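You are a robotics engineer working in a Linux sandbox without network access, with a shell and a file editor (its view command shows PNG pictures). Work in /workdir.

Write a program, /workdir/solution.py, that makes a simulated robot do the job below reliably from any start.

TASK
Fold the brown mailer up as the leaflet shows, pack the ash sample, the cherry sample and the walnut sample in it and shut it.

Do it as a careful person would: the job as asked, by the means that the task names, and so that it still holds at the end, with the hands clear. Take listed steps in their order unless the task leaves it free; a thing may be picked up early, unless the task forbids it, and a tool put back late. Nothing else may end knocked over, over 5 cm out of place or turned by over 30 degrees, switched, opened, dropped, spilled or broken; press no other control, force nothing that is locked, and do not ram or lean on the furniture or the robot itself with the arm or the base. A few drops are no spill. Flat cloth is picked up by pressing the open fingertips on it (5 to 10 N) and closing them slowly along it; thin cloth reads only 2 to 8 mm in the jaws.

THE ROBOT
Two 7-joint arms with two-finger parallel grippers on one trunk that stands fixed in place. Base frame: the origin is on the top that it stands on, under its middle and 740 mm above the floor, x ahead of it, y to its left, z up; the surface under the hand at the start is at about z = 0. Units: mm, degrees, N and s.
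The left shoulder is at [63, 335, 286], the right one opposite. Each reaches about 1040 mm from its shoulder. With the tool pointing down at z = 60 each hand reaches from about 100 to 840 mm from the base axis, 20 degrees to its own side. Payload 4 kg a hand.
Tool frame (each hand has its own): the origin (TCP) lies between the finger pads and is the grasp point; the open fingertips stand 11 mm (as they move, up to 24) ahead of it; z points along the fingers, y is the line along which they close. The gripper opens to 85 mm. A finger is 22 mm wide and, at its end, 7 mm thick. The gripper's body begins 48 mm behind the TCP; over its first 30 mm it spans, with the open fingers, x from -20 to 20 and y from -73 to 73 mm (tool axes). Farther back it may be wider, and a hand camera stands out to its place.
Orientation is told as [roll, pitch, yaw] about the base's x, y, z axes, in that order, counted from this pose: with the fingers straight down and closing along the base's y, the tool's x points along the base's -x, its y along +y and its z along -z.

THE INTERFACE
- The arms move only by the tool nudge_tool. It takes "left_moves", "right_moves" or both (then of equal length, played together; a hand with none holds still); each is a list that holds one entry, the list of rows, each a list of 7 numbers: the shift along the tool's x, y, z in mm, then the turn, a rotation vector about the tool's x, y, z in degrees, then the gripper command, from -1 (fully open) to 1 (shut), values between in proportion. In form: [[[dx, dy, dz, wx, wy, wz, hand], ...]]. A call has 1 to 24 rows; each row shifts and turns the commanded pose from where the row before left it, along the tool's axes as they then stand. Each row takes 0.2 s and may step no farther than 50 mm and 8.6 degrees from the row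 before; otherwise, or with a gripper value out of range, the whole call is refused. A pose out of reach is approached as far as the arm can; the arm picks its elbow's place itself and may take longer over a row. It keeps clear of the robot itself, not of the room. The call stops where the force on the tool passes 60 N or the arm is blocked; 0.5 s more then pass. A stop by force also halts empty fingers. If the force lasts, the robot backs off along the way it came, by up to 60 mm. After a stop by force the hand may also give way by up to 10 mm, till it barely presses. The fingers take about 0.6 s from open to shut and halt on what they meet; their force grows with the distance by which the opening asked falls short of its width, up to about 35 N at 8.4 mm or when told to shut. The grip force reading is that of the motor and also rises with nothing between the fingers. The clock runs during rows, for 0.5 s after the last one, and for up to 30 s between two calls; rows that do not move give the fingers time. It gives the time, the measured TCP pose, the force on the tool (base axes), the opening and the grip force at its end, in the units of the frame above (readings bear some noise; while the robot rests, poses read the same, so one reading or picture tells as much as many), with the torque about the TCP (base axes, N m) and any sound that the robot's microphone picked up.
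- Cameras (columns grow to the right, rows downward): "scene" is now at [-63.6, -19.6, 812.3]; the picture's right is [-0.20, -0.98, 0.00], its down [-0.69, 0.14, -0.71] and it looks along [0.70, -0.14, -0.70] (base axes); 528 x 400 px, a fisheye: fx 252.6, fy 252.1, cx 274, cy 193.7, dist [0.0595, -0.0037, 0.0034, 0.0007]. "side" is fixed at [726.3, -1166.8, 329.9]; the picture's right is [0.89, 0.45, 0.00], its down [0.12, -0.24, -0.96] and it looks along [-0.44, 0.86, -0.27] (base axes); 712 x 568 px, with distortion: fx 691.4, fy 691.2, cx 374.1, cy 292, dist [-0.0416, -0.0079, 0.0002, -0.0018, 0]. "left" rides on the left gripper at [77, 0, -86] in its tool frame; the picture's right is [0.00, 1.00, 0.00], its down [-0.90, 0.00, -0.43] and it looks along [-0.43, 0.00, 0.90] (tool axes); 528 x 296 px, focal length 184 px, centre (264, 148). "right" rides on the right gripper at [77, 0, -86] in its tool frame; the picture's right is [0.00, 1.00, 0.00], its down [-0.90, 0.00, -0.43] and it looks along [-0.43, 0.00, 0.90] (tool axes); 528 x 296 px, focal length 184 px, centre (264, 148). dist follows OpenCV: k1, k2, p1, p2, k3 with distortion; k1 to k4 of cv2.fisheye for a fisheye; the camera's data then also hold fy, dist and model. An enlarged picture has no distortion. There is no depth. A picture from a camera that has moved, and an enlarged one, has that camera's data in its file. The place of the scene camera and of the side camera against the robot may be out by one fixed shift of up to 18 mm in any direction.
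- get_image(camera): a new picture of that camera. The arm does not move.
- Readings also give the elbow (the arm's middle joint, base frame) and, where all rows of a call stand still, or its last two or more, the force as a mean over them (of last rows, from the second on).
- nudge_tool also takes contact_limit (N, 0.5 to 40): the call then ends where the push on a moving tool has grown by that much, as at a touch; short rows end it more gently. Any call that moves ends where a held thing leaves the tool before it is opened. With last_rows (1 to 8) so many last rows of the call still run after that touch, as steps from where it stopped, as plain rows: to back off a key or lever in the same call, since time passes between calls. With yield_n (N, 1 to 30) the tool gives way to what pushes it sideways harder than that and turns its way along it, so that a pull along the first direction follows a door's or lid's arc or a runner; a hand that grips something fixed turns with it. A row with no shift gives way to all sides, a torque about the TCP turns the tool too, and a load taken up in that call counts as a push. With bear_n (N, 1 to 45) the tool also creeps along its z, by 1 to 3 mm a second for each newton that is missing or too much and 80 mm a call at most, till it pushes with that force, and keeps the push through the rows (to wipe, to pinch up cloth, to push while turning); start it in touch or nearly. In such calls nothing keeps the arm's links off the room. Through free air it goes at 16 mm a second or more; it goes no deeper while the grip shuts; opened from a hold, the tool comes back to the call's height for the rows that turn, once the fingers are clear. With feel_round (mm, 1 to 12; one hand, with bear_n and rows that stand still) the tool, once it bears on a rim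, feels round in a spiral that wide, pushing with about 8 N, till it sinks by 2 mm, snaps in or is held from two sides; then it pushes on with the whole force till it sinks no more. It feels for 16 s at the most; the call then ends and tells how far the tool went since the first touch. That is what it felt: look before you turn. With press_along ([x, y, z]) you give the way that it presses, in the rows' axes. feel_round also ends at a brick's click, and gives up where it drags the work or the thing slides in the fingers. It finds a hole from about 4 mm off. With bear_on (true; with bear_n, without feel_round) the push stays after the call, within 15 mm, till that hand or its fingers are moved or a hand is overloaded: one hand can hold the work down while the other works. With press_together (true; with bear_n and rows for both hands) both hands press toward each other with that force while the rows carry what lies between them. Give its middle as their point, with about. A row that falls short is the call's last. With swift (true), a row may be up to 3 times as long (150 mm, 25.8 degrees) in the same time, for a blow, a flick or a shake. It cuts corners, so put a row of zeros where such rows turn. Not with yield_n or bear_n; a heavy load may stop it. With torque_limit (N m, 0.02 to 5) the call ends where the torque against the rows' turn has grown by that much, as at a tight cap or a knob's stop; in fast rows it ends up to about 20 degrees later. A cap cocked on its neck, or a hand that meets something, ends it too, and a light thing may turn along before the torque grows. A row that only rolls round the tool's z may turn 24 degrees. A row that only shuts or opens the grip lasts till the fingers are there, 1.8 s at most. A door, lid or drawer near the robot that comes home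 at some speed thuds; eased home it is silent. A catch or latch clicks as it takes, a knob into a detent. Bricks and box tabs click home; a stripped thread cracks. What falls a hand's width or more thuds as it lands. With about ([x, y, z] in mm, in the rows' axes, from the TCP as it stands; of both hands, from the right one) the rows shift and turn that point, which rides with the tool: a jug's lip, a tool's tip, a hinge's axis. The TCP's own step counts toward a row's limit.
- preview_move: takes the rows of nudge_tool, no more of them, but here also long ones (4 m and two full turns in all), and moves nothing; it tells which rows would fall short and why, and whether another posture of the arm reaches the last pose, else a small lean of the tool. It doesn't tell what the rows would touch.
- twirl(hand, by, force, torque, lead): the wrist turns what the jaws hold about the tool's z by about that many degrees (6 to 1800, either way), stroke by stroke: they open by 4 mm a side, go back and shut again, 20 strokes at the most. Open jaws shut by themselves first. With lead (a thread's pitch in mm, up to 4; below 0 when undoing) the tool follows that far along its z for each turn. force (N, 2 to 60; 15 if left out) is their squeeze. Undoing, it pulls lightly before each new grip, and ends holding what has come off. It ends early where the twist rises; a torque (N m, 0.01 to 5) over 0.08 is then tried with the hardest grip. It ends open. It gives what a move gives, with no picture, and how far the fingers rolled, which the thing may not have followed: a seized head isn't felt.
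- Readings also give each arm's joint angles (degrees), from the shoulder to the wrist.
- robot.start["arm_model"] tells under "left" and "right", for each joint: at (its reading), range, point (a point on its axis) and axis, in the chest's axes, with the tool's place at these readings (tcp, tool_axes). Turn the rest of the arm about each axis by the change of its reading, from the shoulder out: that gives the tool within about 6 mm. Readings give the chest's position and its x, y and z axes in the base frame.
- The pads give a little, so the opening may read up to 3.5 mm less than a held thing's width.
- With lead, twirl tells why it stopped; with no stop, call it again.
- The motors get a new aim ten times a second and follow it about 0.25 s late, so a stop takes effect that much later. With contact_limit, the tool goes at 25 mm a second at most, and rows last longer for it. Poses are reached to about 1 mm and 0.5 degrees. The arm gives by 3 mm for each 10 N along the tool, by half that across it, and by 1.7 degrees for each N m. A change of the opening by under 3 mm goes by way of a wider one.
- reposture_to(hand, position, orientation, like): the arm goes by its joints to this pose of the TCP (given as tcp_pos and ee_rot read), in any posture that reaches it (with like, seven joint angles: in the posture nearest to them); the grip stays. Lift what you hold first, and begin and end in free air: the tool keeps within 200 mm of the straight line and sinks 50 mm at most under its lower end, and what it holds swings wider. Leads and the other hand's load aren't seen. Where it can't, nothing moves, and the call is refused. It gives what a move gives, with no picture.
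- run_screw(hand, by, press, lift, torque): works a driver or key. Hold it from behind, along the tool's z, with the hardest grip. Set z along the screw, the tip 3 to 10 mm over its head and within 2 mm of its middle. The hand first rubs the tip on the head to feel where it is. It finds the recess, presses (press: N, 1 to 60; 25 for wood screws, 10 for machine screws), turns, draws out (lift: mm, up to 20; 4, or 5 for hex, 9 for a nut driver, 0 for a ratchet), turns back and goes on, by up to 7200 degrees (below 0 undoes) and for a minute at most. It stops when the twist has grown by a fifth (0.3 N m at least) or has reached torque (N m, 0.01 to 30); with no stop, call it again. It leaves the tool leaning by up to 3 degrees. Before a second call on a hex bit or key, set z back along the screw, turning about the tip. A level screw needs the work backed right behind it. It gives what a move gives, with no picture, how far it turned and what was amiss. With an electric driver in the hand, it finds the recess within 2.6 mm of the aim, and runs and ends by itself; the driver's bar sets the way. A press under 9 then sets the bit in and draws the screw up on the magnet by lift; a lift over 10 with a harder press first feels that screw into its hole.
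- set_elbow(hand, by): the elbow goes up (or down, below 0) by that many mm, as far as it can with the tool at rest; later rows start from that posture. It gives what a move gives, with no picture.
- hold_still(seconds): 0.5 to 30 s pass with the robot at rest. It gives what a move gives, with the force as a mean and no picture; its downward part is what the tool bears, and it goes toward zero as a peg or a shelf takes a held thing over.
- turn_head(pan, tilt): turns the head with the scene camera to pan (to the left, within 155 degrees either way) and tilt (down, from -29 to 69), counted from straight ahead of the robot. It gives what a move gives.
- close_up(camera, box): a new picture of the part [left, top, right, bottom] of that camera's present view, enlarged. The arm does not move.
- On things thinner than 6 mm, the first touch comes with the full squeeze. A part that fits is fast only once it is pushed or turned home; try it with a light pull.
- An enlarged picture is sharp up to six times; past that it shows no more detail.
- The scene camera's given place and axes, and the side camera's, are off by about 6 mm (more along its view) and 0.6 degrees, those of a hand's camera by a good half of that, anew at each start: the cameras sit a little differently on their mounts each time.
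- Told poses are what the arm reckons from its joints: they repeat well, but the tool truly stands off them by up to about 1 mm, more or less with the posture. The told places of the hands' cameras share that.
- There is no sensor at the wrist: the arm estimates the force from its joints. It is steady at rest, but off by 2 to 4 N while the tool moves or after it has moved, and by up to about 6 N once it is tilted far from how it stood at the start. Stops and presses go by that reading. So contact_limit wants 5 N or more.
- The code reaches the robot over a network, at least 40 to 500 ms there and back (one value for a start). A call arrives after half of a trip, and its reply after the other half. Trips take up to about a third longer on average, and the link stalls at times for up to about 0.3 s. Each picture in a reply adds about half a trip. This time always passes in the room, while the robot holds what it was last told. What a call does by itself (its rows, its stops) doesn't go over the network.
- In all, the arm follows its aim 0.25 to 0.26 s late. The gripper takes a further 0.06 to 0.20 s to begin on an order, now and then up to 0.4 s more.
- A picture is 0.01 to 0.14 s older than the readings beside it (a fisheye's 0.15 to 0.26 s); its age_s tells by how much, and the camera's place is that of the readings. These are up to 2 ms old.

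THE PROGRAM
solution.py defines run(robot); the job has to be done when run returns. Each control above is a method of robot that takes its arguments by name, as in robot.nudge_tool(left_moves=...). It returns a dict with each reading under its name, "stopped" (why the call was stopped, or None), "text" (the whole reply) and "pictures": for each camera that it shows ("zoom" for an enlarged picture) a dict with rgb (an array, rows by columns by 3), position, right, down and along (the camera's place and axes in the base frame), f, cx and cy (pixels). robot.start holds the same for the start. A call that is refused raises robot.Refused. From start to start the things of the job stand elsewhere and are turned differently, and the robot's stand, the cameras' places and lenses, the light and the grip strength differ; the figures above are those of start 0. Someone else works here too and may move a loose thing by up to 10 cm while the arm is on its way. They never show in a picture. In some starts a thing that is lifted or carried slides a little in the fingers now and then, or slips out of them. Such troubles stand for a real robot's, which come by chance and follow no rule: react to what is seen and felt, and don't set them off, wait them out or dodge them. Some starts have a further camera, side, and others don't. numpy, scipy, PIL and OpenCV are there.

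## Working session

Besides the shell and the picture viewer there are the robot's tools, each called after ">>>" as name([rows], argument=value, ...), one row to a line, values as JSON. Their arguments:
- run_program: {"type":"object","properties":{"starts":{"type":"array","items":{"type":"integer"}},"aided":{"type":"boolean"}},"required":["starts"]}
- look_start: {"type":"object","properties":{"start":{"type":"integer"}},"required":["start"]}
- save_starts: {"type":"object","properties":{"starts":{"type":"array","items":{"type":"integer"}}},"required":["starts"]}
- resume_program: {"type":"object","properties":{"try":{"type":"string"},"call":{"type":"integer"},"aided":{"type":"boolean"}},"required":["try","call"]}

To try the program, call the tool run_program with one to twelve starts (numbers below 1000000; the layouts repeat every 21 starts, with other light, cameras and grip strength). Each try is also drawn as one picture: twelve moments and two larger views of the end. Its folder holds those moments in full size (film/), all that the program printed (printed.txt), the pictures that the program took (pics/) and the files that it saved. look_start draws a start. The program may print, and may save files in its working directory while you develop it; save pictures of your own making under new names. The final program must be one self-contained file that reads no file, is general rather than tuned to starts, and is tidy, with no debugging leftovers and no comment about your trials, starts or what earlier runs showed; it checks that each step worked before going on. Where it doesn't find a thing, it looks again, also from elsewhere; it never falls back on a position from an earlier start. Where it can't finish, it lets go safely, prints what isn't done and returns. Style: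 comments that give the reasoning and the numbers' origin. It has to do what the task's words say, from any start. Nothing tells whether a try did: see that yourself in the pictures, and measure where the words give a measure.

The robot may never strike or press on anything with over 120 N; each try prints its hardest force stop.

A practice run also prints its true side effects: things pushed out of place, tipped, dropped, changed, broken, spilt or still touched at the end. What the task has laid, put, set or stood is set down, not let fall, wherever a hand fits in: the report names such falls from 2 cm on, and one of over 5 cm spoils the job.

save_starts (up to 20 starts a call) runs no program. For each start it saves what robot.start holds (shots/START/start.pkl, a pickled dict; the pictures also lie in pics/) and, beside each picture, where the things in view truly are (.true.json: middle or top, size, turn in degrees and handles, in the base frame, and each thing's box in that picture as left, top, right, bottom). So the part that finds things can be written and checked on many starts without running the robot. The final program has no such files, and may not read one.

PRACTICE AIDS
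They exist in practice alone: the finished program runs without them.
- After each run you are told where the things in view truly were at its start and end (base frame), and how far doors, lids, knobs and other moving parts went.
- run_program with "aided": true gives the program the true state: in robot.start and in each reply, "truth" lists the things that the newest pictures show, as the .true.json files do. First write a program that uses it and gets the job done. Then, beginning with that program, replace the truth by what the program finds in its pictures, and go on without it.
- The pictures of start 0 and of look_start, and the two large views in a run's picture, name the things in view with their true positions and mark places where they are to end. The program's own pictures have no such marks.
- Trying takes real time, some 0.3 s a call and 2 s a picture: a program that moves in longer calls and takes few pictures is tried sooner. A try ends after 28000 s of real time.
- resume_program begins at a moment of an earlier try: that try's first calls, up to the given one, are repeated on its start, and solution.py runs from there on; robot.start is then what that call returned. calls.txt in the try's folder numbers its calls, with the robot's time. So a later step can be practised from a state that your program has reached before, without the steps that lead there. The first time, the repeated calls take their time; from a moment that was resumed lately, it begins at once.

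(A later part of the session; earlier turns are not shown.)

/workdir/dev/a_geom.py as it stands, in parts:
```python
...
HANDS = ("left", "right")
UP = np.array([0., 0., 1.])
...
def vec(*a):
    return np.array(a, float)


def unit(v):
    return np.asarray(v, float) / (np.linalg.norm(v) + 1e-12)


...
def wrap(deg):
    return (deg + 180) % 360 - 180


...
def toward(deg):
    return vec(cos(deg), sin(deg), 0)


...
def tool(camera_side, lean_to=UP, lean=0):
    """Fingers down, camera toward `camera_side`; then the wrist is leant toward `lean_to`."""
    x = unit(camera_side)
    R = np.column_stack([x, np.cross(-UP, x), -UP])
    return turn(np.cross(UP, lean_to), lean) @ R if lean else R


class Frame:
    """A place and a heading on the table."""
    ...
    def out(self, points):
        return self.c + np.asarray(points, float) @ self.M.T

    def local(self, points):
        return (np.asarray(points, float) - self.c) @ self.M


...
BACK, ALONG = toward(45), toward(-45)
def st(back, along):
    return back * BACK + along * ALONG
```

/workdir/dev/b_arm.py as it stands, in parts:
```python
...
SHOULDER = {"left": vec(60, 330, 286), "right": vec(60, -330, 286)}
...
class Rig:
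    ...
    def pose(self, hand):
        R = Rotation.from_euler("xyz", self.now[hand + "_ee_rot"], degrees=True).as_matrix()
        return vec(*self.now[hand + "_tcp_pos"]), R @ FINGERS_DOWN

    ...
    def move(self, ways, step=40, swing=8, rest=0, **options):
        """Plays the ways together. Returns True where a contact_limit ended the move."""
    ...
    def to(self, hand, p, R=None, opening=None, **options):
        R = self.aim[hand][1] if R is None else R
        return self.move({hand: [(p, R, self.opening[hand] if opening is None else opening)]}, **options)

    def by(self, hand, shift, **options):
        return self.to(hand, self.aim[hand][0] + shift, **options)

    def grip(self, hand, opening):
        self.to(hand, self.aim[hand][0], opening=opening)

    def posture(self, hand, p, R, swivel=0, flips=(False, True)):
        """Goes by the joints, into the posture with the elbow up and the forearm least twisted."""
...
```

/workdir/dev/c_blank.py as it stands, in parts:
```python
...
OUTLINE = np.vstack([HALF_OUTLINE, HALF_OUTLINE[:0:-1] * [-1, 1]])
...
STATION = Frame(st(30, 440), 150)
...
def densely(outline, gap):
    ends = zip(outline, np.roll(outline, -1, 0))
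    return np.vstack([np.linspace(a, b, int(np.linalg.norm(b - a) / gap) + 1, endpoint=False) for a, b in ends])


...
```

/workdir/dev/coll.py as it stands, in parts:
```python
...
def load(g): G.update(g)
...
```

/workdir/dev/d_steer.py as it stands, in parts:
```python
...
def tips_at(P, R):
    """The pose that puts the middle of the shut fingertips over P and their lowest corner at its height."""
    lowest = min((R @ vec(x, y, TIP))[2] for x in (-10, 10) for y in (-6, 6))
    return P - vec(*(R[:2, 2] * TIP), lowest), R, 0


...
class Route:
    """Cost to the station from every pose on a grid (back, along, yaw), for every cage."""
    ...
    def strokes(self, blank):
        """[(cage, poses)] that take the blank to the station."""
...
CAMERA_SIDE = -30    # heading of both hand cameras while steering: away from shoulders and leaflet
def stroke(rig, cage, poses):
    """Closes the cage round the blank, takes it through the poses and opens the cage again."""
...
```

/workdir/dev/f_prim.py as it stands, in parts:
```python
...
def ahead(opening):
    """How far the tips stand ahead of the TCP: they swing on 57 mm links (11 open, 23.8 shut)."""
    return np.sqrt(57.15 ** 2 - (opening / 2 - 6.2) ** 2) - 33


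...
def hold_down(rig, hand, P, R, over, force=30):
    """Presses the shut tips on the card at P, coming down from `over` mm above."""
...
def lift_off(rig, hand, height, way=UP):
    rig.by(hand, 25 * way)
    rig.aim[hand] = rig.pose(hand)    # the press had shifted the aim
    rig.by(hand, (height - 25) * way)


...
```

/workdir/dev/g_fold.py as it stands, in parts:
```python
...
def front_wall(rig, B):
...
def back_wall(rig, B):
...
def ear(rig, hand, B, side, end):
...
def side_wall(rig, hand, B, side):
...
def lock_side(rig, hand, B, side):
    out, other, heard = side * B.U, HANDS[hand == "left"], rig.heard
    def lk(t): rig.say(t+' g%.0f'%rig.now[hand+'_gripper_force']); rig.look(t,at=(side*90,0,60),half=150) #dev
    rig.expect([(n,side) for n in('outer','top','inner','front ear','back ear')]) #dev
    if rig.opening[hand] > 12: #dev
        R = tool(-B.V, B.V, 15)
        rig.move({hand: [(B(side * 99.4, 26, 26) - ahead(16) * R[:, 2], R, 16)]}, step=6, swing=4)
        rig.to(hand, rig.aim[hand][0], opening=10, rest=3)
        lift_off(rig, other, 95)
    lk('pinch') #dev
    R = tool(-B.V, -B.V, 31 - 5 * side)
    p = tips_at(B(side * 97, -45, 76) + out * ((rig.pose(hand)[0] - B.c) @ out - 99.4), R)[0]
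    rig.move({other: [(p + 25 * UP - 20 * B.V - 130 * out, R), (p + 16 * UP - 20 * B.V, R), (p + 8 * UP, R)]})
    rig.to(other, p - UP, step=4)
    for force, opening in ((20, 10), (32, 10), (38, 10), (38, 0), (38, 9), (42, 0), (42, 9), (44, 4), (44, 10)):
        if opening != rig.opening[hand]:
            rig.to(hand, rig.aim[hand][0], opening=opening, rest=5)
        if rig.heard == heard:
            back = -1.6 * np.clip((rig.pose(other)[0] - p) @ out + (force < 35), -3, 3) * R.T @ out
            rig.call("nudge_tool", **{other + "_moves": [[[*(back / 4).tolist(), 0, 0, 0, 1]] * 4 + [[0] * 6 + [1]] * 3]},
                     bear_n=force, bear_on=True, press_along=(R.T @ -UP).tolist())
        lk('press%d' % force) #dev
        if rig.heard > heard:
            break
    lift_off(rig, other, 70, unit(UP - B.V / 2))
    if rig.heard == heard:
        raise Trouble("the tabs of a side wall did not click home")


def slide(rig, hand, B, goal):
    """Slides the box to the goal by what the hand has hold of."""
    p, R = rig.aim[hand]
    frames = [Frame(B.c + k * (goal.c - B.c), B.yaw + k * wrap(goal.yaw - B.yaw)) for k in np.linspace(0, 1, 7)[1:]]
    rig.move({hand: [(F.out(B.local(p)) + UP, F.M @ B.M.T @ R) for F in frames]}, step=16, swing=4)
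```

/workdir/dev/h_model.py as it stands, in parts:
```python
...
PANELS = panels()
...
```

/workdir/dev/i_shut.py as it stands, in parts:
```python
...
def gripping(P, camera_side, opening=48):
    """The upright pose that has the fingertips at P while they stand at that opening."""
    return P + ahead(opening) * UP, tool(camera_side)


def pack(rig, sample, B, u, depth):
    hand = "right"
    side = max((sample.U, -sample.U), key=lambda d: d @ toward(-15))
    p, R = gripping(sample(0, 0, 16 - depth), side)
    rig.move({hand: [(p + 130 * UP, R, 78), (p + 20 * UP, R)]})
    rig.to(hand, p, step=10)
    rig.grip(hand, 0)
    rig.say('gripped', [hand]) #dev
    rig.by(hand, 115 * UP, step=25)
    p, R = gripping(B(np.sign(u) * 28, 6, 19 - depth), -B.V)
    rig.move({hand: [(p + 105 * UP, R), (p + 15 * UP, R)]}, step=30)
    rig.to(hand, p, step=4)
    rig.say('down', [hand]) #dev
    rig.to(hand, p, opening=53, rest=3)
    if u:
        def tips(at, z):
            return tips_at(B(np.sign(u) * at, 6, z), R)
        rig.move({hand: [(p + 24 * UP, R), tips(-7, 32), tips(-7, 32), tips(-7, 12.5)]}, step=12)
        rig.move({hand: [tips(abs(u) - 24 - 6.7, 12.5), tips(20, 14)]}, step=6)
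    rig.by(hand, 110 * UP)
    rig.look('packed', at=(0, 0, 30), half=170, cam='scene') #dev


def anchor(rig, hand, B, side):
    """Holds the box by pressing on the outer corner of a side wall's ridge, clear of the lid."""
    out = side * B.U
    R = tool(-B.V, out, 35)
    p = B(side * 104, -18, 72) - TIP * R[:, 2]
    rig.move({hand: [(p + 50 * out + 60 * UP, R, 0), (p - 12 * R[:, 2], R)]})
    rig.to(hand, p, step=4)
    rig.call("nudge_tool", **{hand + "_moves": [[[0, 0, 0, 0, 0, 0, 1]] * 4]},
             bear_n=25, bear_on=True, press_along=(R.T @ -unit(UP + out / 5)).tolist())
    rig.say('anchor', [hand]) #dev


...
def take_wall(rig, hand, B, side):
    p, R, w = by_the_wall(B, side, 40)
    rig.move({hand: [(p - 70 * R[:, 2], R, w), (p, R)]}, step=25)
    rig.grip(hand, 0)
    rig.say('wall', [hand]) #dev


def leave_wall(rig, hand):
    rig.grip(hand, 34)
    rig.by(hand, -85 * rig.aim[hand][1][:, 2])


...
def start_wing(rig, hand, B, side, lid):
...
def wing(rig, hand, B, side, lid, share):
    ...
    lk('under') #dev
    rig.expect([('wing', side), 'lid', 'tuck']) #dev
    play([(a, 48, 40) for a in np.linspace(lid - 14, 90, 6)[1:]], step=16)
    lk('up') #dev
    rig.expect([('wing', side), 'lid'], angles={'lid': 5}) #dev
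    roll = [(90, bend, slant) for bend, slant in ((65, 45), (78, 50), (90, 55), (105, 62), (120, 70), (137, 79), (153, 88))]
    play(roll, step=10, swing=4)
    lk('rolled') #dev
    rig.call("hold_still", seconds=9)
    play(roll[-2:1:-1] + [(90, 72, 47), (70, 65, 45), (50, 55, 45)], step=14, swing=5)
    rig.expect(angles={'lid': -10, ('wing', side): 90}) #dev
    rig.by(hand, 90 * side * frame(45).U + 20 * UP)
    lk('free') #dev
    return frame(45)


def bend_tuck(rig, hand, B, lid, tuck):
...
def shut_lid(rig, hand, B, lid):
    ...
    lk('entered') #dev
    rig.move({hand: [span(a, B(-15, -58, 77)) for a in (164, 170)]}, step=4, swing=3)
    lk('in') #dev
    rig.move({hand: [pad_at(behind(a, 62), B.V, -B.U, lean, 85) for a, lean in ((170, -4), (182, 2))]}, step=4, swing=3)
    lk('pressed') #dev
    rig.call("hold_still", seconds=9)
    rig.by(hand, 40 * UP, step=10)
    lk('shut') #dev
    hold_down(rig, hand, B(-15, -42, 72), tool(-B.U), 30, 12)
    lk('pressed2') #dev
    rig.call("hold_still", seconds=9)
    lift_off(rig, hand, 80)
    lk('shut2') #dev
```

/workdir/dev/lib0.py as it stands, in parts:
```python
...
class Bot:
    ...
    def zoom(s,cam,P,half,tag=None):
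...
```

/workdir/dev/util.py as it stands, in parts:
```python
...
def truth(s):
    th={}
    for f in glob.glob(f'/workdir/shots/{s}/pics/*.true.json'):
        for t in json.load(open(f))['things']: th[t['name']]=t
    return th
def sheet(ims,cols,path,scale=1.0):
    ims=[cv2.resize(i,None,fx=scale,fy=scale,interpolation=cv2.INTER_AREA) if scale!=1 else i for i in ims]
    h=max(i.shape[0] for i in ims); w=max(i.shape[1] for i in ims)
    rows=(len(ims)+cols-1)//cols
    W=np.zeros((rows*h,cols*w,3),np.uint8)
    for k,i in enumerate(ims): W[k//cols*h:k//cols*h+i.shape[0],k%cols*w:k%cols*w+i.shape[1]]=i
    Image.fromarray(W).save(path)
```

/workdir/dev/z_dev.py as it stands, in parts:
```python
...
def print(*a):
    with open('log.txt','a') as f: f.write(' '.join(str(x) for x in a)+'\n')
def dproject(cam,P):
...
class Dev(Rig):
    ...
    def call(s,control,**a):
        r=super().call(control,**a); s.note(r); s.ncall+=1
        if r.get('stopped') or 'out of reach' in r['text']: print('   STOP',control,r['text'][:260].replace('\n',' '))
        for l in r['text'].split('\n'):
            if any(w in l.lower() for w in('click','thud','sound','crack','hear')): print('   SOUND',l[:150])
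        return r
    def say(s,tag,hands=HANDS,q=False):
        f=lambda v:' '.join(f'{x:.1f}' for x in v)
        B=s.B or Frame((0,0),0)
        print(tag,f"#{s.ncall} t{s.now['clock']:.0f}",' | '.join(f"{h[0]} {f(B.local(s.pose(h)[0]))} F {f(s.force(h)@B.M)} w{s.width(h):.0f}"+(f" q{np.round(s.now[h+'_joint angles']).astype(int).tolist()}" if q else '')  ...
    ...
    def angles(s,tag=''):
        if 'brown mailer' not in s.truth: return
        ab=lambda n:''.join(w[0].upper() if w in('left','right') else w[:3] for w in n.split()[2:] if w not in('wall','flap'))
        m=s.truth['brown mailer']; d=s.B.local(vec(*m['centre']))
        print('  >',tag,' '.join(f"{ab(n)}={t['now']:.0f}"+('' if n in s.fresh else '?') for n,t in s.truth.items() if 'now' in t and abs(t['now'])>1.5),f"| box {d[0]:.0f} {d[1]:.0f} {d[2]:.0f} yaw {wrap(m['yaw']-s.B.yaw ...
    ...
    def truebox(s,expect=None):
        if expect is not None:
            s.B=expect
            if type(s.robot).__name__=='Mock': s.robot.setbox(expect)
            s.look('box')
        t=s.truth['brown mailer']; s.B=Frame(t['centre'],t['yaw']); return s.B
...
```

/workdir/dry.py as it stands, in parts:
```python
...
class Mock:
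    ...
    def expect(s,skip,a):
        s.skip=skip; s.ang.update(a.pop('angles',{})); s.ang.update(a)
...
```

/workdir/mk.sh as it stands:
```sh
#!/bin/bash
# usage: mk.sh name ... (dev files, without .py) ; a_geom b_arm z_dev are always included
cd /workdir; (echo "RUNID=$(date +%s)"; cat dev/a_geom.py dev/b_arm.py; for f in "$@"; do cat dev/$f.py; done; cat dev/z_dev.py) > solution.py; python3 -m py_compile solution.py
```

```bash
cd /workdir && cat dev/coll.py; python3 - <<'E'
import sys; sys.path.insert(0,'dev')
from util import *
sheet([pickle.load(open(f'shots/{s}/start.pkl','rb'))['pictures']['scene']['rgb'] for s in (1,2,3,5,8,11,13,16,19)],3,'pics/a.png')
E
```

```text
"""dev only: point cloud of the hand, clearances. load(G) binds the solution's globals."""
import numpy as np, functools
G={}
def load(g): G.update(g)
def bar(a,b,r,hx,g=3.):
    a,b=np.array(a,float),np.array(b,float); L=np.linalg.norm(b-a); d=(b-a)/L; n=np.array([-d[1],d[0]])
    ts=np.linspace(0,L,int(L/g)+2); ring=[a+t*d+s*r*n for t in ts for s in(-1,1)]+[c+r*np.array([np.cos(k),np.sin(k)]) for c in(a,b) for k in np.arange(0,6.28,.5)]
    return np.array([(x,*p) for p in ring for x in np.linspace(-hx,hx,int(2*hx/6)+2)]+[(x,*(a+t*d)) for t in ts for x in(-hx,hx)])
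def box(lo,hi,g=5.):
    ax=[np.linspace(l,h,int((h-l)/g)+2) for l,h in zip(lo,hi)]; P=np.stack(np.meshgrid(*ax,indexing='ij'),-1).reshape(-1,3)
    return P[((P==np.array(lo))|(P==np.array(hi))).any(1)]
def cyl(r,z0,z1,g=7.): return np.array([(r*np.cos(a),r*np.sin(a),z) for a in np.arange(0,6.28,g/r) for z in np.linspace(z0,z1,int((z1-z0)/g)+2)])
@functools.lru_cache(200)
def cloud(w):
    """tool frame; {part: points}"""
    y=w/2; tip=float(G['ahead'](w)); th=.8*(1-w/85)
    drv=(30.6+31.5*np.cos(th)+3.76*np.sin(th),-83.5+31.5*np.sin(th)-3.76*np.cos(th))
    t=np.vstack([box((-9.5,y,tip-3),(9.5,y+6.2,tip),2.5),box((-11,y,tip-7),(11,y+6.7,tip-2),2.5)])
    f=np.vstack([box((-11,y,tip-37.5),(11,y+6.7,tip-7),3),box((-8,y+6,tip-40),(8,y+12.6,tip-7),3)])
    l=np.vstack([bar((y+7,tip-44.5),(y+25.7,tip-51),6,13.5),bar((y+25.7,tip-51),drv,6,13.5),bar((13.2,-77.5),(y+7,tip-44.5),5.5,19.5),bar((30.6,-83.5),drv,6,13.5)])
    m=lambda P:np.vstack([P,P*[1,-1,1]])
    body=np.vstack([box((-30,-38,-95),(30,38,-68),6),cyl(40,-145,-80),cyl(46,-310,-145,12),box((-55,-20,-136),(-38,20,-101))])
    cam=np.vstack([box((40,-18,-108),(92,18,-72)),box((40,-46,-185),(72,46,-150),7)])
    return {'tip':m(t),'finger':m(f),'link':m(l),'body':body,'cam':cam}
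def poly_dist(P,poly):
    A=poly[:,:2]; Bb=np.roll(A,-1,0); Q=P[:,None,:2]; e=Bb-A
    k=np.clip(((Q-A)*e).sum(-1)/(e*e).sum(-1),0,1); d=np.linalg.norm(Q-A-k[...,None]*e,axis=-1).min(1)
    cr=e[:,0]*(Q-A)[...,1]-e[:,1]*(Q-A)[...,0]
    ang=np.arctan2((Q-A)[...,1],(Q-A)[...,0]); ins=abs(((np.roll(ang,-1,1)-ang+np.pi)%(2*np.pi)-np.pi).sum(1))>3
    d=np.where(ins,0,d); return np.hypot(d,np.maximum(abs(P[:,2]-1.5)-1.5,0))
def world(p,R,w): return {k:p+P@R.T for k,P in cloud(int(round(w))).items()}
def clear(p,R,w,frame,angles,skip=(),upto=12):
    out={}; W=world(p,R,w)
    for name,(M,t) in G['folded'](frame,angles).items():
        if name in skip: continue
        poly=G['PANELS'][name][3]; lo,hi=poly.min(0)-upto,poly.max(0)+upto
        for part,P in W.items():
            Q=(P-t)@M; Q=Q[((Q>lo)&(Q<hi)).all(1)]
            if len(Q):
                d=poly_dist(Q,poly).min()
                if d<upto: out[part,name]=d
    for part,P in W.items():
        if part not in('tip','finger') and P[:,2].min()<upto+8: out[part,'table']=P[:,2].min()
        s,t=P@G['BACK'],P@G['ALONG']; d=((222+.58*P[:,2]-s)*.87)[(P[:,2]<270)&(t>140)&(t<765)]
        if len(d) and d.min()<upto+10: out[part,'leaflet']=d.min()
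    return out
def seg(P,A,B): return G['off_segment'](P,A,B)
def robot_clear(poses):
    """poses {hand:(p,R,w)} -> clearances between the robot's own parts"""
    from scipy.spatial import cKDTree
    out={}; W={h:np.vstack(list(world(*poses[h]).values()))[::3] for h in poses}; L={}
    for h,(p,R,w) in poses.items():
        a=fk(h,Q[h])[2] if h in Q else G['arm_points'](h,p,R)
        if a is None: continue
        S,E,Wr=a; L[h]=[(S*[1,1,0],S+[0,0,40]),(S,E),(E,Wr)]
        link=np.vstack([np.linspace(S,E,15),np.linspace(E,Wr,15)])
        out[h,'mast']=min(seg(W[h],np.array([-25,0,0.]),np.array([-45,0,800.])).min()-60,seg(link,np.array([-25,0,0.]),np.array([-45,0,800.])).min()-110)
    out['hand','hand']=cKDTree(W['left']).query(W['right'])[0].min()
    for h,o in(('left','right'),('right','left')):
        if o in L: out[h,'arm '+o]=min(seg(W[h],*l).min() for l in L[o])-50
        if h in L: out[h,'own column']=seg(W[h],*L[h][0]).min()-50
    return out
def draw(path,frame,angles,poses,views=((0,),(1,),(2,)),scale=1.1):
    import cv2
    ims=[]
    for ax in((0,1),(0,2),(1,2)):
        im=np.full((480,560,3),255,np.uint8); f=lambda P:np.stack([(280 if scale<1.5 else 450)+scale*frame.local(P)[:,ax[0]],(240 if ax==(0,1) else 440)-scale*frame.local(P)[:,ax[1]]],1).astype(np.int32)
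        for i,(p,R,w) in enumerate(poses):
            for P in world(p,R,w).values():
                for q in f(P): cv2.circle(im,tuple(int(x) for x in q),0,[(200,0,0),(0,140,0),(160,0,160),(0,0,0)][i%4],-1)
        for name,(M,t) in G['folded'](frame,angles).items(): cv2.polylines(im,[f(t+G['PANELS'][name][3]@M.T)],True,(0,90,220),1)
        ims.append(im)
    cv2.imwrite(path,np.hstack(ims))

Q={}
def fk(h,q):
    a=np.radians(q*G['SENSE'][h]); M=np.eye(3); P=G['SHOULDER'][h].copy(); pts=[P]; ax=[]
    Rz=lambda t:np.array([[np.cos(t),-np.sin(t),0],[np.sin(t),np.cos(t),0],[0,0,1]]); Ry=lambda t:np.array([[np.cos(t),0,np.sin(t)],[0,1,0],[-np.sin(t),0,np.cos(t)]])
    for k,L in enumerate((G['UPPER_ARM'],G['FOREARM'],G['WRIST_TO_TCP'])):
        ax.append((P,M[:,2])); M=M@Rz(a[2*k]); ax.append((P,M[:,1])); M=M@Ry(a[2*k+1]); P=P+L*M[:,2]; pts.append(P)
    ax.append((P,M[:,2])); M=M@Rz(a[6]); R=M@np.diag([-1.,-1,1])
    J=np.array([[*np.cross(w,P-o),*w] for o,w in ax]).T*G['SENSE'][h]
    return P,R,pts[:3],J
def ik(h,q,p,R):
    from scipy.spatial.transform import Rotation as Rot
    q=q.copy(); W=np.array([1e-3]*3+[.3]*3)
    for it in range(40):
        P,M,_,J=fk(h,q); e=np.r_[p-P,Rot.from_matrix(R@M.T).as_rotvec()]*W
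        if np.linalg.norm(e)<2e-4: break
        J=J*W[:,None]; free=np.ones(7)
        for _ in range(2):
            Jf=J*free; d=np.degrees(Jf.T@np.linalg.solve(Jf@Jf.T+1e-5*np.eye(6),e)); d*=min(1,2.5/(abs(d).max()+1e-9))
            hit=(q+d<G['RANGE'][:,0])|(q+d>G['RANGE'][:,1])
            if not hit.any(): break
            free[hit]=0
        q=np.clip(q+d,*G['RANGE'].T)
    return q,np.linalg.norm(e)*1e3
```

View /workdir/pics/a.png

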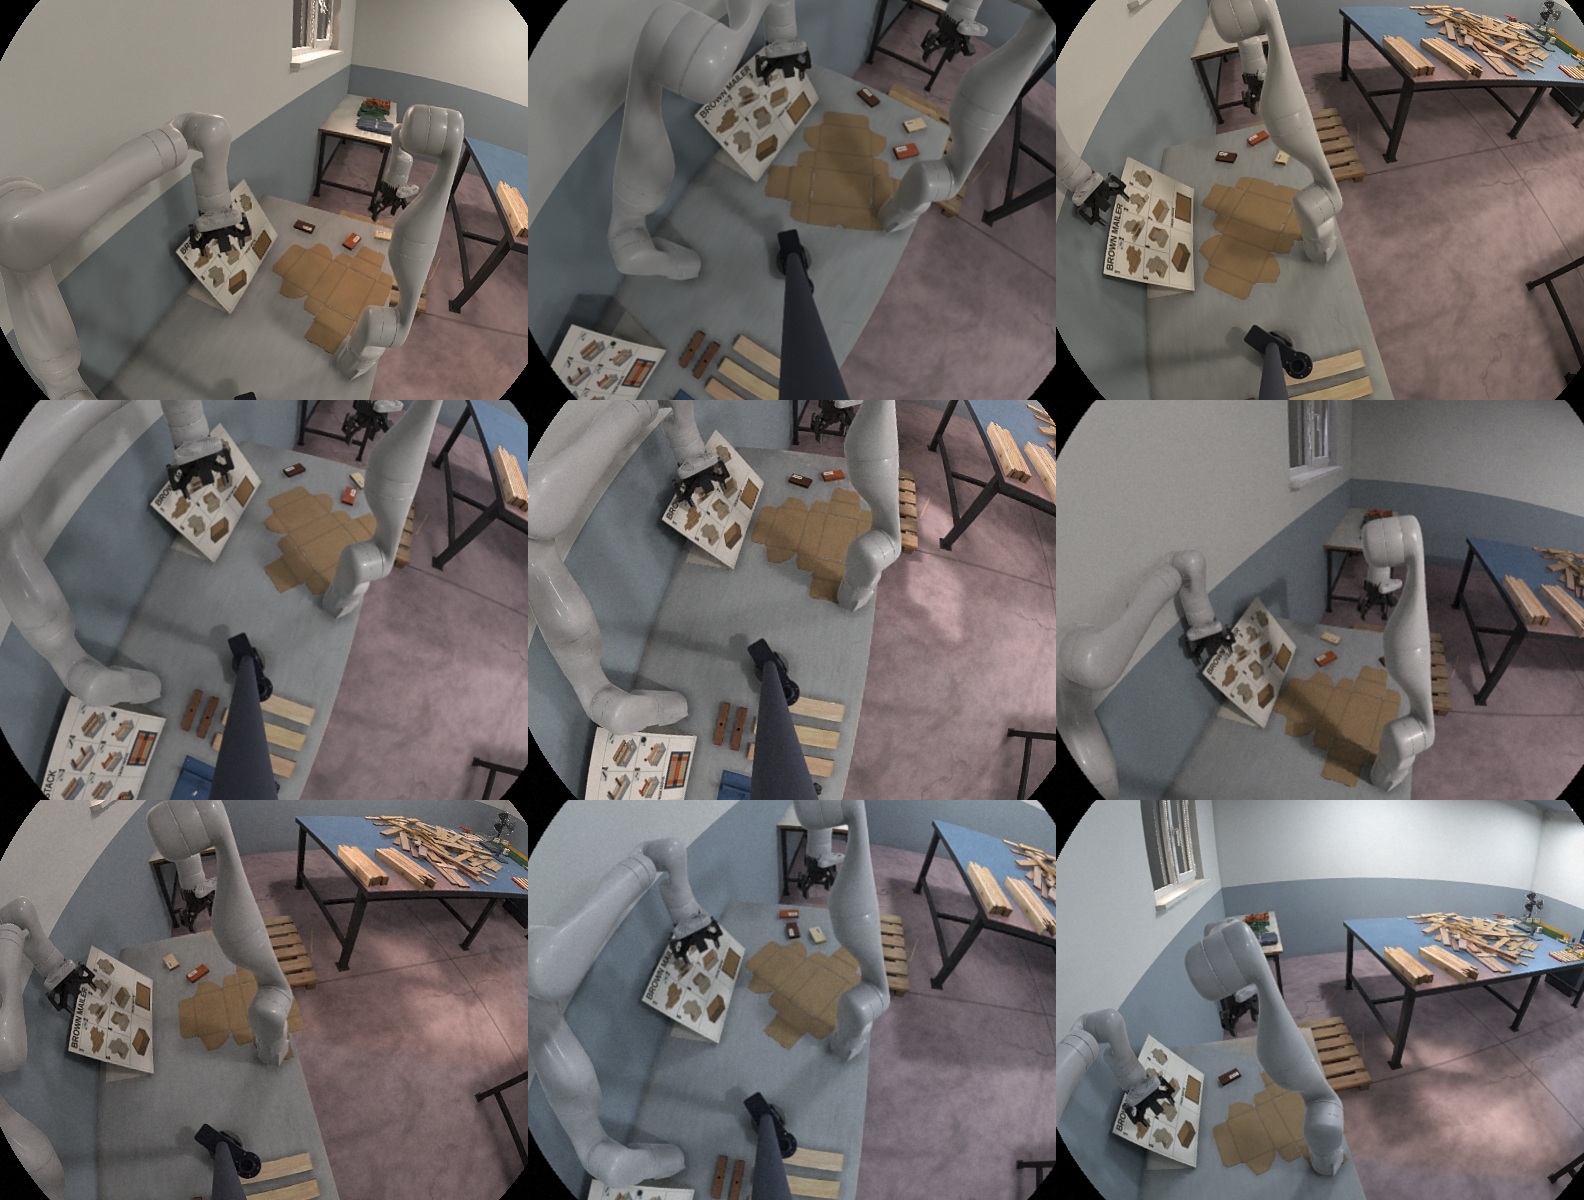

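```bash
cd /workdir && python3 - <<'E'
import sys; sys.path.insert(0,'dev')
from util import *
ims=[pickle.load(open(f'shots/{s}/start.pkl','rb'))['pictures'][c]['rgb'] for s,c in ((0,'right'),(0,'left'),(5,'right'),(16,'right'),(13,'right'))]
ims.append(np.array(Image.open(sorted(glob.glob('runs/045*/pics/*right.png'))[-1]).convert('RGB')))
sheet(ims,3,'pics/a.png')
E
```

```text
(no output)
```

View /workdir/pics/a.png

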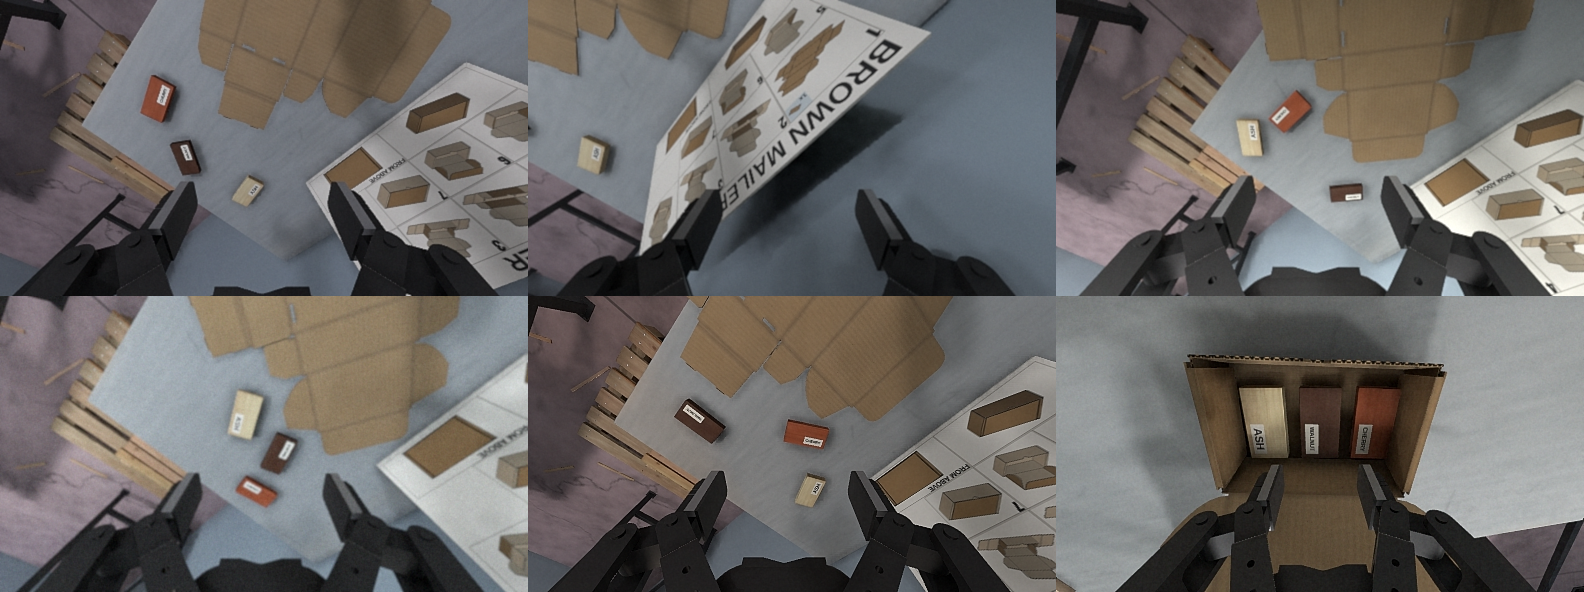

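```bash
cd /workdir && python3 - <<'E'
import re
p='dev/g_fold.py'; s=open(p).read()
old=s[s.index("    if rig.opening[hand] > 12: #dev"):s.index("    lk('pinch') #dev")]
new='''    R = tool(-B.V, B.V, 15)
    rig.move({hand: [(B(side * 99.4, 26, 26) - ahead(16) * R[:, 2], R, 16)]}, step=6, swing=4)
    rig.to(hand, rig.aim[hand][0], opening=10, rest=3)
    lift_off(rig, other, 95)
'''
s=s.replace(old,new); open(p,'w').write(s)
p='dev/i_shut.py'; s=open(p).read()
s=s[:s.index("    hold_down(rig, hand, B(-15, -42, 72)")]
s=s.replace('''    rig.call("hold_still", seconds=9)
    rig.by(hand, 40 * UP, step=10)
''','''    rig.call("hold_still", seconds=9)
    rig.by(hand, 30 * UP, step=10)
    rig.by(hand, 100 * UP)
''')
old=s[s.index("def pack("):s.index("def anchor(")]
new='''def camera_side_for(sample):
    return max((sample.U, -sample.U), key=lambda d: d @ toward(-30))


def pick(rig, sample, depth, lift):
    p, R = gripping(sample(0, 0, 16 - depth), camera_side_for(sample))
    rig.move({"right": [(p + 25 * UP, R, 78)]})
    rig.to("right", p, step=10)
    rig.grip("right", 0)
    rig.say('gripped', ['right']) #dev
    rig.by("right", lift * UP, step=25)


def put_down(rig, place, camera_side, depth, lift):
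    p, R = gripping(place + (16 - depth) * UP, camera_side)
    rig.move({"right": [(p + lift * UP, R), (p + 14 * UP, R)]}, step=30)
    rig.to("right", p, step=4)
    rig.say('down', ['right']) #dev
    rig.to("right", p, opening=53, rest=3)


def push_aside(rig, B, side, start, goal):
    R = rig.aim["right"][1]

    def tips(u, z):
        return tips_at(B(side * u, 5, z), R)

    rig.move({"right": [(rig.aim["right"][0] + 24 * UP, R), tips(start - 36, 32), tips(start - 36, 32), tips(start - 36, 12.5)]}, step=12)
    rig.move({"right": [tips(goal - 24 - 6.7, 12.5), tips(goal - 36, 14)]}, step=6)


'''
s=s.replace(old,new); open(p,'w').write(s)
E
cat > dev/k_job.py <<'E'


# ---------------------------------------------------------------- the job

STATION2 = Frame(st(22, 557), 119)
WING_STATION = Frame(st(-35, 535), 42)
STATION3 = Frame(st(30, 620), 90)
SIDE = ("outer", "top", "inner")


def overlook(rig):
    rig.move({h: [(rig.aim[h][0] * [1, 1, 0] + max(rig.aim[h][0][2], 300) * UP, rig.aim[h][1], 85)] for h in HANDS})
    for h, p in (("right", st(0, 600)), ("left", st(100, 280))):
        rig.posture(h, p + 320 * UP, tool(toward(CAMERA_SIDE)))


def hover(rig, eyes, name):
    S = eyes.samples[name]
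    p, R = gripping(S(0, 0, 8), camera_side_for(S))
    rig.move({"right": [(p + 150 * UP, R, 85)]})
    return eyes.sample(name)


def in_the_way(P, swept):
    return np.linalg.norm(swept - P, axis=-1).min() < 80 or np.linalg.norm(P - st(25, 470)) < 330


def park(rig, eyes, swept):
    for name in sorted(eyes.samples, key=lambda n: -eyes.samples[n].c @ ALONG):
        if not in_the_way(eyes.samples[name].c, swept):
            continue
        others = [S.c for n, S in eyes.samples.items() if n != name]
        spots = [st(b, a) for b in range(-200, 161, 10) for a in range(700, 900, 10)]
        spots = [P for P in spots if not in_the_way(P, swept) and min(np.linalg.norm(P - Q) for Q in others) > 112 and eyes.is_table(P)]
        spot = min(spots, key=lambda P: np.linalg.norm(P - eyes.samples[name].c))
        S = hover(rig, eyes, name)
        pick(rig, S, 11, 35)
        put_down(rig, spot, camera_side_for(S), 11, 35)
        rig.by("right", 150 * UP)
        eyes.samples[name] = Frame(spot, S.yaw)
        eyes.sample(name)


def steer(rig, eyes, route):
    for _ in range(8):
        B = eyes.B
        if np.linalg.norm(B.c - STATION.c) < 12 and abs(wrap(B.yaw - STATION.yaw)) < 4:
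            return
        cage, poses = route.strokes(B)[0]
        stroke(rig, cage, poses)
        eyes.mailer("stroke", poses[-1])


def fold_side(rig, eyes, hand, side, between):
    ear(rig, hand, eyes.B, side, 1)
    eyes.mailer("ear")
    ear(rig, hand, eyes.B, side, -1)
    between(eyes.B)
    side_wall(rig, hand, eyes.mailer("ears"), side)
    lock_side(rig, hand, eyes.mailer("rolled"), side)
    rig.grip(hand, 0)
    eyes.mailer("locked")


def pack(rig, eyes):
    for name, u, depth in (("ash", 54, 11), ("cherry", -54, 11), ("walnut", 0, 8)):
        S = hover(rig, eyes, name)
        pick(rig, S, depth, 115)
        B = eyes.B
        p, R = gripping(B(np.sign(u) * 26, 5, 19 - depth), -B.V)
        rig.move({"right": [(p + 105 * UP, R)]}, step=30)
        B = eyes.mailer("over")
        put_down(rig, B(np.sign(u) * 26, 5, 3), -B.V, depth, 105)
        if u:
            push_aside(rig, B, np.sign(u), 26, abs(u))
        rig.move({"right": [(rig.aim["right"][0] + 110 * UP, R), (B(0, 0, 170), R, 85)]})
        eyes.mailer("packed")


def do(rig, eyes):
    rig.call("turn_head", pan=-38, tilt=55)
    overlook(rig)
    eyes.mailer("first")
    rig.to("right", st(-60, 640) + 330 * UP, tool(toward(-110)))
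    eyes.mailer("second")
    rig.to("right", st(-20, 820) + 300 * UP, tool(toward(-45)))
    eyes.mailer("third")
    eyes.find_samples()
    route = Route(225)
    swept = np.vstack([pose.out(np.c_[densely(OUTLINE, 30), densely(OUTLINE, 30)[:, 0] * 0]) for _, poses in route.strokes(eyes.B) for pose in poses])
    park(rig, eyes, swept)
    overlook(rig)
    eyes.mailer("parked")
    steer(rig, eyes, route)
    overlook(rig)
    B = eyes.mailer("station")

    rig.move({"right": [(B(-75, 120, 110), tool(-B.U), 0)]})
    front_wall(rig, B)
    B = eyes.mailer("front")
    back_wall(rig, B)
    B = eyes.mailer("back")

    lift_off(rig, "left", 25)
    hold_down(rig, "left", B(65, -5, 3), tool(-B.V, -B.V, 8), 22)
    rig.to("right", B(-260, 200, 80))
    eyes.mailer("held")
    fold_side(rig, eyes, "right", -1, lambda B: None)

    B = eyes.B
    rig.move({"left": [(B(-30, -110, 170), rig.aim["left"][1]), (B(150, -110, 200), tool(-B.V))]})
    rig.expect(list(PANELS)) #dev
    slide(rig, "right", B, STATION2)
    rig.expect(box=STATION2) #dev
    leave_wall(rig, "right")
    B = eyes.mailer("station2", STATION2)
    rig.expect() #dev
    rig.to("right", B(-70, 0, 135), tool(-B.U))
    hold_down(rig, "right", B(-55, 0, 3), tool(-B.U), 95)
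    rig.posture("left", B(230, 40, 130), tool(B.U, B.U, 40))
    eyes.mailer("held2")
    fold_side(rig, eyes, "left", 1, lambda B: rig.to("left", B(240, -10, 110), tool(-B.V, B.U, 6)))
    B = eyes.B
    rig.to("right", B(-60, -50, 170), tool(-B.V))
    leave_wall(rig, "left")
    rig.expect() #dev
    rig.to("left", B(260, -40, 170), tool(-B.V))
    eyes.mailer("open")

    pack(rig, eyes)

    B = eyes.B
    rig.to("right", B(-200, 100, 260), tool(-B.U, B.V, 20))
    rig.to("left", B(130, -60, 170))
    take_wall(rig, "left", B, 1)
    start_wing(rig, "right", eyes.mailer("taken"), -1, eyes.lid(-44))
    wing(rig, "right", eyes.mailer("started"), -1, eyes.lid(-44), 0)
    B = eyes.mailer("wing")
    leave_wall(rig, "left")
    rig.to("left", B(200, -40, 200), tool(-B.V))
    rig.to("right", B(-190, -40, 170), tool(-B.V))
    take_wall(rig, "right", eyes.mailer("loose"), -1)
    B = eyes.mailer("taken2")
    rig.expect(list(PANELS)) #dev
    slide(rig, "right", B, WING_STATION)
    rig.expect(box=WING_STATION) #dev
    rig.expect() #dev
    B = WING_STATION
    rig.posture("left", B(160, 130, 290), tool(B.U, B.U + B.V, 20), 10)
    start_wing(rig, "left", eyes.mailer("wingstation", B), 1, eyes.lid(-10))
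    B = wing(rig, "left", eyes.mailer("started2"), 1, eyes.lid(-10), 1)
    rig.by("left", 60 * UP)
    B = eyes.mailer("wing2", B)
    rig.expect(list(PANELS)) #dev
    slide(rig, "right", B, STATION3)
    rig.expect(box=STATION3) #dev
    rig.expect() #dev
    leave_wall(rig, "right")

    B = eyes.mailer("station3", STATION3)
    rig.move({"right": [(B(-130, -60, 330), tool(-B.V)), (B(-60, 30, 340), tool(-B.U))]})
    rig.posture("left", B(200, -18, 180), tool(-B.V, B.U, 35), 10)
    anchor(rig, "left", eyes.mailer("before"), 1)
    bend_tuck(rig, "right", eyes.mailer("anchored"), eyes.lid(-10), eyes.tuck(26))
    shut_lid(rig, "right", eyes.mailer("tuck"), eyes.lid(-22))
    lift_off(rig, "left", 120, unit(UP + B.U))
    rig.call("hold_still", seconds=5)
    eyes.mailer("end")
E
cat > dev/y_stub.py <<'E'


import pickle, os
class Stub:
    def __init__(s,rig): s.rig=rig; s.B=None; s.k=0; s.samples={}; s.mock=type(rig.robot).__name__=='Mock'
    def dump(s,tag,cams,zoom=None):
        b=s.rig; pics={c:b.call('get_image',camera=c)['pictures'][c] for c in cams}
        if 'scene' in pics: s.scene=pics['scene']
        if zoom is not None:
            c=s.scene; u,v=dproject(c,zoom[0]); k=c['f']*zoom[1]/np.linalg.norm(zoom[0]-c['position'])
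            pics['zoom']=b.call('close_up',camera='scene',box=[int(max(0,u-k*1.2)),int(max(0,v-k)),int(min(528,u+k*1.2)),int(min(400,v+k))])['pictures']['zoom']
        if s.mock: return
        for p in pics.values(): p['png']=cv2.imencode('.png',p['rgb'])[1].tobytes()
        s.k+=1
        pickle.dump(dict(pics={n:{k:v for k,v in p.items() if k!='rgb'} for n,p in pics.items()},now={k:v for k,v in b.now.items() if k not in('pictures','truth')},truth=dict(b.truth),fresh=b.fresh),open(f'v{s.k:02d}_{tag}.pkl','wb'))
    def mailer(s,tag,guess=None):
        b=s.rig
        if guess is not None: b.expect(box=guess)
        G=guess or s.B
        if G is None: t=b.truth['brown mailer']; G=Frame(t['centre'],t['yaw'])
        flat=tag in('first','second','third','parked','stroke','station','front')
        s.dump(tag,(['scene'] if tag in('first','third','station','open') else [])+['left','right'],(G(0,50,0 if flat else 60),300 if flat else 230))
        b.B=G; b.say(tag,q=tag in('held','locked','held2','taken','wing2','anchored')); b.angles(tag); s.B=b.truebox()
        if tag in('packed','end'): print('   samples',[(s.B.local(b.truth[n+' sample']['centre']).round().tolist(),round(wrap(b.truth[n+' sample']['yaw']-s.B.yaw))) for n in s.samples])
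        return s.B
    def find_samples(s):
        s.samples={n:Frame(s.rig.truth[n+' sample']['centre'],s.rig.truth[n+' sample']['yaw']) for n in('ash','cherry','walnut')}
    def sample(s,n):
        s.dump('sample_'+n,['right']); t=s.rig.truth[n+' sample']
        if not s.mock:
            d=np.linalg.norm(s.samples[n].c[:2]-t['centre'][:2]); print('   sample',n,'off %.1f'%d,round(s.samples[n].c@BACK),round(s.samples[n].c@ALONG))
            s.samples[n]=Frame(t['centre'],t['yaw'])
        return s.samples[n]
    def is_table(s,P): return P@ALONG<vec(*s.rig.truth['leaflet']['centre'])@ALONG+450 and np.linalg.norm((P-SHOULDER['right'])[:2])<700
    def ang(s,n,d): return d if s.mock else s.rig.truth['brown mailer '+n]['now']
    def lid(s,d): return s.ang('back wall',85)+s.ang('lid',d)
    def tuck(s,d): return s.ang('tuck flap',d)
def main(b):
    b.look=lambda *a,**k:None
    do(b,Stub(b))
E
./mk.sh c_blank h_model d_steer f_prim g_fold i_shut k_job y_stub && time R=1 timeout 500 python3 dry.py 17 && time timeout 200 python3 dry.py 17
```

```text
ok
calls 380 clock 525 elbow s max 329
WORST (joint+20, wall-30) right joint 26 #27; left leaflet 27 #51; hand hand 3 #55; right leaflet 27 #106; left joint 33 #174; left wall 21 #166; left mast 28 #178; left arm right 28 #204
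ok
calls 380 clock 525 elbow s max 329
real	0m8.434s
user	0m8.106s
sys	0m0.404s

real	0m3.175s
user	0m3.060s
sys	0m0.304s
```

```bash
cd /workdir && C=50-58 timeout 500 python3 dry.py 17 | cut -c1-250; for s in 0 1 2 3 4 5 6 7 8 9 10 11 12 13 14 15 16 18 19; do echo "== $s"; R=4 timeout 100 python3 dry.py $s 2>&1| grep -v '^ok' | cut -c1-330; done
```

```text
#55 do/front_wall/pry hand hand 3
#56 do/front_wall hand hand 8
ok
calls 380 clock 525 elbow s max 329
== 0
calls 399 clock 550 elbow s max 341
WORST (joint+20, wall-30) right joint 26 #46; left leaflet 27 #70; hand hand 3 #74; right leaflet 27 #125; left joint 33 #193; left wall 21 #185; left mast 28 #197; left arm right 28 #223
== 1
calls 410 clock 566 elbow s max 329
WORST (joint+20, wall-30) right leaflet 23 #26; right joint 26 #56; left leaflet 26 #80; hand hand 3 #85; left joint 33 #204; left wall 25 #198; left mast 29 #205; left arm right 23 #247
== 2
Traceback (most recent call last):
  File "/workdir/solution.py", line 1159, in run
    try: main(Dev(robot))
         ~~~~^^^^^^^^^^^^
  File "/workdir/solution.py", line 1090, in main
    do(b,Stub(b))
    ~~^^^^^^^^^^^
  File "/workdir/solution.py", line 973, in do
    park(rig, eyes, swept)
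    ~~~~^^^^^^^^^^^^^^^^^^
  File "/workdir/solution.py", line 917, in park
    spot = min(spots, key=lambda P: np.linalg.norm(P - eyes.samples[name].c))
ValueError: min() iterable argument is empty


calls 39 clock 44 elbow s max 209
== 3
calls 403 clock 559 elbow s max 333
WORST (joint+20, wall-30) right joint 26 #48; left leaflet 22 #47; hand hand 3 #78; right leaflet 34 #129; left joint 33 #197; left wall 25 #191; left mast 29 #198; left arm right 23 #240
== 4
calls 384 clock 533 elbow s max 329
WORST (joint+20, wall-30) right joint 26 #36; left leaflet 27 #55; hand hand 3 #59; right leaflet 27 #110; left joint 33 #178; left wall 21 #170; left mast 28 #182; left arm right 28 #208
== 5
calls 399 clock 550 elbow s max 329
WORST (joint+20, wall-30) right joint 26 #46; left leaflet 27 #69; hand hand 3 #74; right leaflet 30 #125; left joint 33 #193; left wall 21 #187; left mast 29 #194; left arm right 25 #223
== 6
calls 421 clock 580 elbow s max 329
WORST (joint+20, wall-30) right joint 26 #68; left leaflet 27 #92; hand hand 3 #96; right leaflet 27 #147; left joint 33 #215; left wall 21 #207; left mast 28 #219; left arm right 28 #245
== 7
calls 398 clock 552 elbow s max 329
WORST (joint+20, wall-30) right joint 26 #43; left leaflet 26 #68; hand hand 3 #73; right leaflet 34 #124; left joint 33 #192; left wall 25 #186; left mast 29 #193; left arm right 23 #235
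== 8
calls 410 clock 568 elbow s max 329
WORST (joint+20, wall-30) right joint 26 #57; left leaflet 27 #80; hand hand 3 #85; right leaflet 30 #136; left joint 33 #204; left wall 21 #198; left mast 29 #205; left arm right 25 #234
== 9
calls 409 clock 562 elbow s max 345
WORST (joint+20, wall-30) right joint 26 #56; left leaflet 27 #80; hand hand 3 #84; right leaflet 27 #135; left joint 33 #203; left wall 21 #195; left mast 28 #207; left arm right 28 #233
== 10
calls 413 clock 572 elbow s max 329
WORST (joint+20, wall-30) right joint 27 #58; left leaflet 27 #83; hand hand 3 #88; right leaflet 30 #139; left joint 33 #207; left wall 21 #201; left mast 29 #208; left arm right 25 #237
== 11
calls 410 clock 568 elbow s max 329
WORST (joint+20, wall-30) right joint 26 #56; left leaflet 26 #80; hand hand 3 #85; right leaflet 34 #136; left joint 33 #204; left wall 25 #198; left mast 29 #205; left arm right 23 #247
== 12
calls 410 clock 569 elbow s max 329
WORST (joint+20, wall-30) right joint 26 #57; left leaflet 27 #81; hand hand 3 #85; right leaflet 27 #136; left joint 33 #204; left wall 21 #196; left mast 28 #208; left arm right 28 #234
== 13
calls 399 clock 553 elbow s max 329
WORST (joint+20, wall-30) right joint 26 #46; left leaflet 27 #69; hand hand 3 #74; right leaflet 30 #125; left joint 33 #193; left wall 21 #187; left mast 29 #194; left arm right 25 #223
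== 14
calls 409 clock 565 elbow s max 329
WORST (joint+20, wall-30) right joint 26 #55; left leaflet 26 #79; hand hand 3 #84; right leaflet 34 #135; left joint 33 #203; left wall 25 #197; left mast 29 #204; left arm right 23 #246
== 15
calls 413 clock 569 elbow s max 329
WORST (joint+20, wall-30) right joint 27 #59; left mast 28 #211; left leaflet 27 #84; hand hand 3 #88; right leaflet 27 #139; left joint 33 #207; left wall 21 #199; left arm right 28 #237
== 16
calls 410 clock 560 elbow s max 329
WORST (joint+20, wall-30) right joint 26 #56; left leaflet 26 #80; hand hand 3 #85; right leaflet 34 #136; left joint 33 #204; left wall 25 #198; left mast 29 #205; left arm right 23 #247
== 18
calls 410 clock 565 elbow s max 329
WORST (joint+20, wall-30) right joint 26 #57; left leaflet 27 #80; hand hand 3 #85; right leaflet 30 #136; left joint 33 #204; left wall 21 #198; left mast 29 #205; left arm right 25 #234
== 19
calls 410 clock 570 elbow s max 329
WORST (joint+20, wall-30) right joint 26 #56; left leaflet 26 #80; hand hand 3 #85; right leaflet 34 #136; left joint 33 #204; left wall 25 #198; left mast 29 #205; left arm right 23 #247
```

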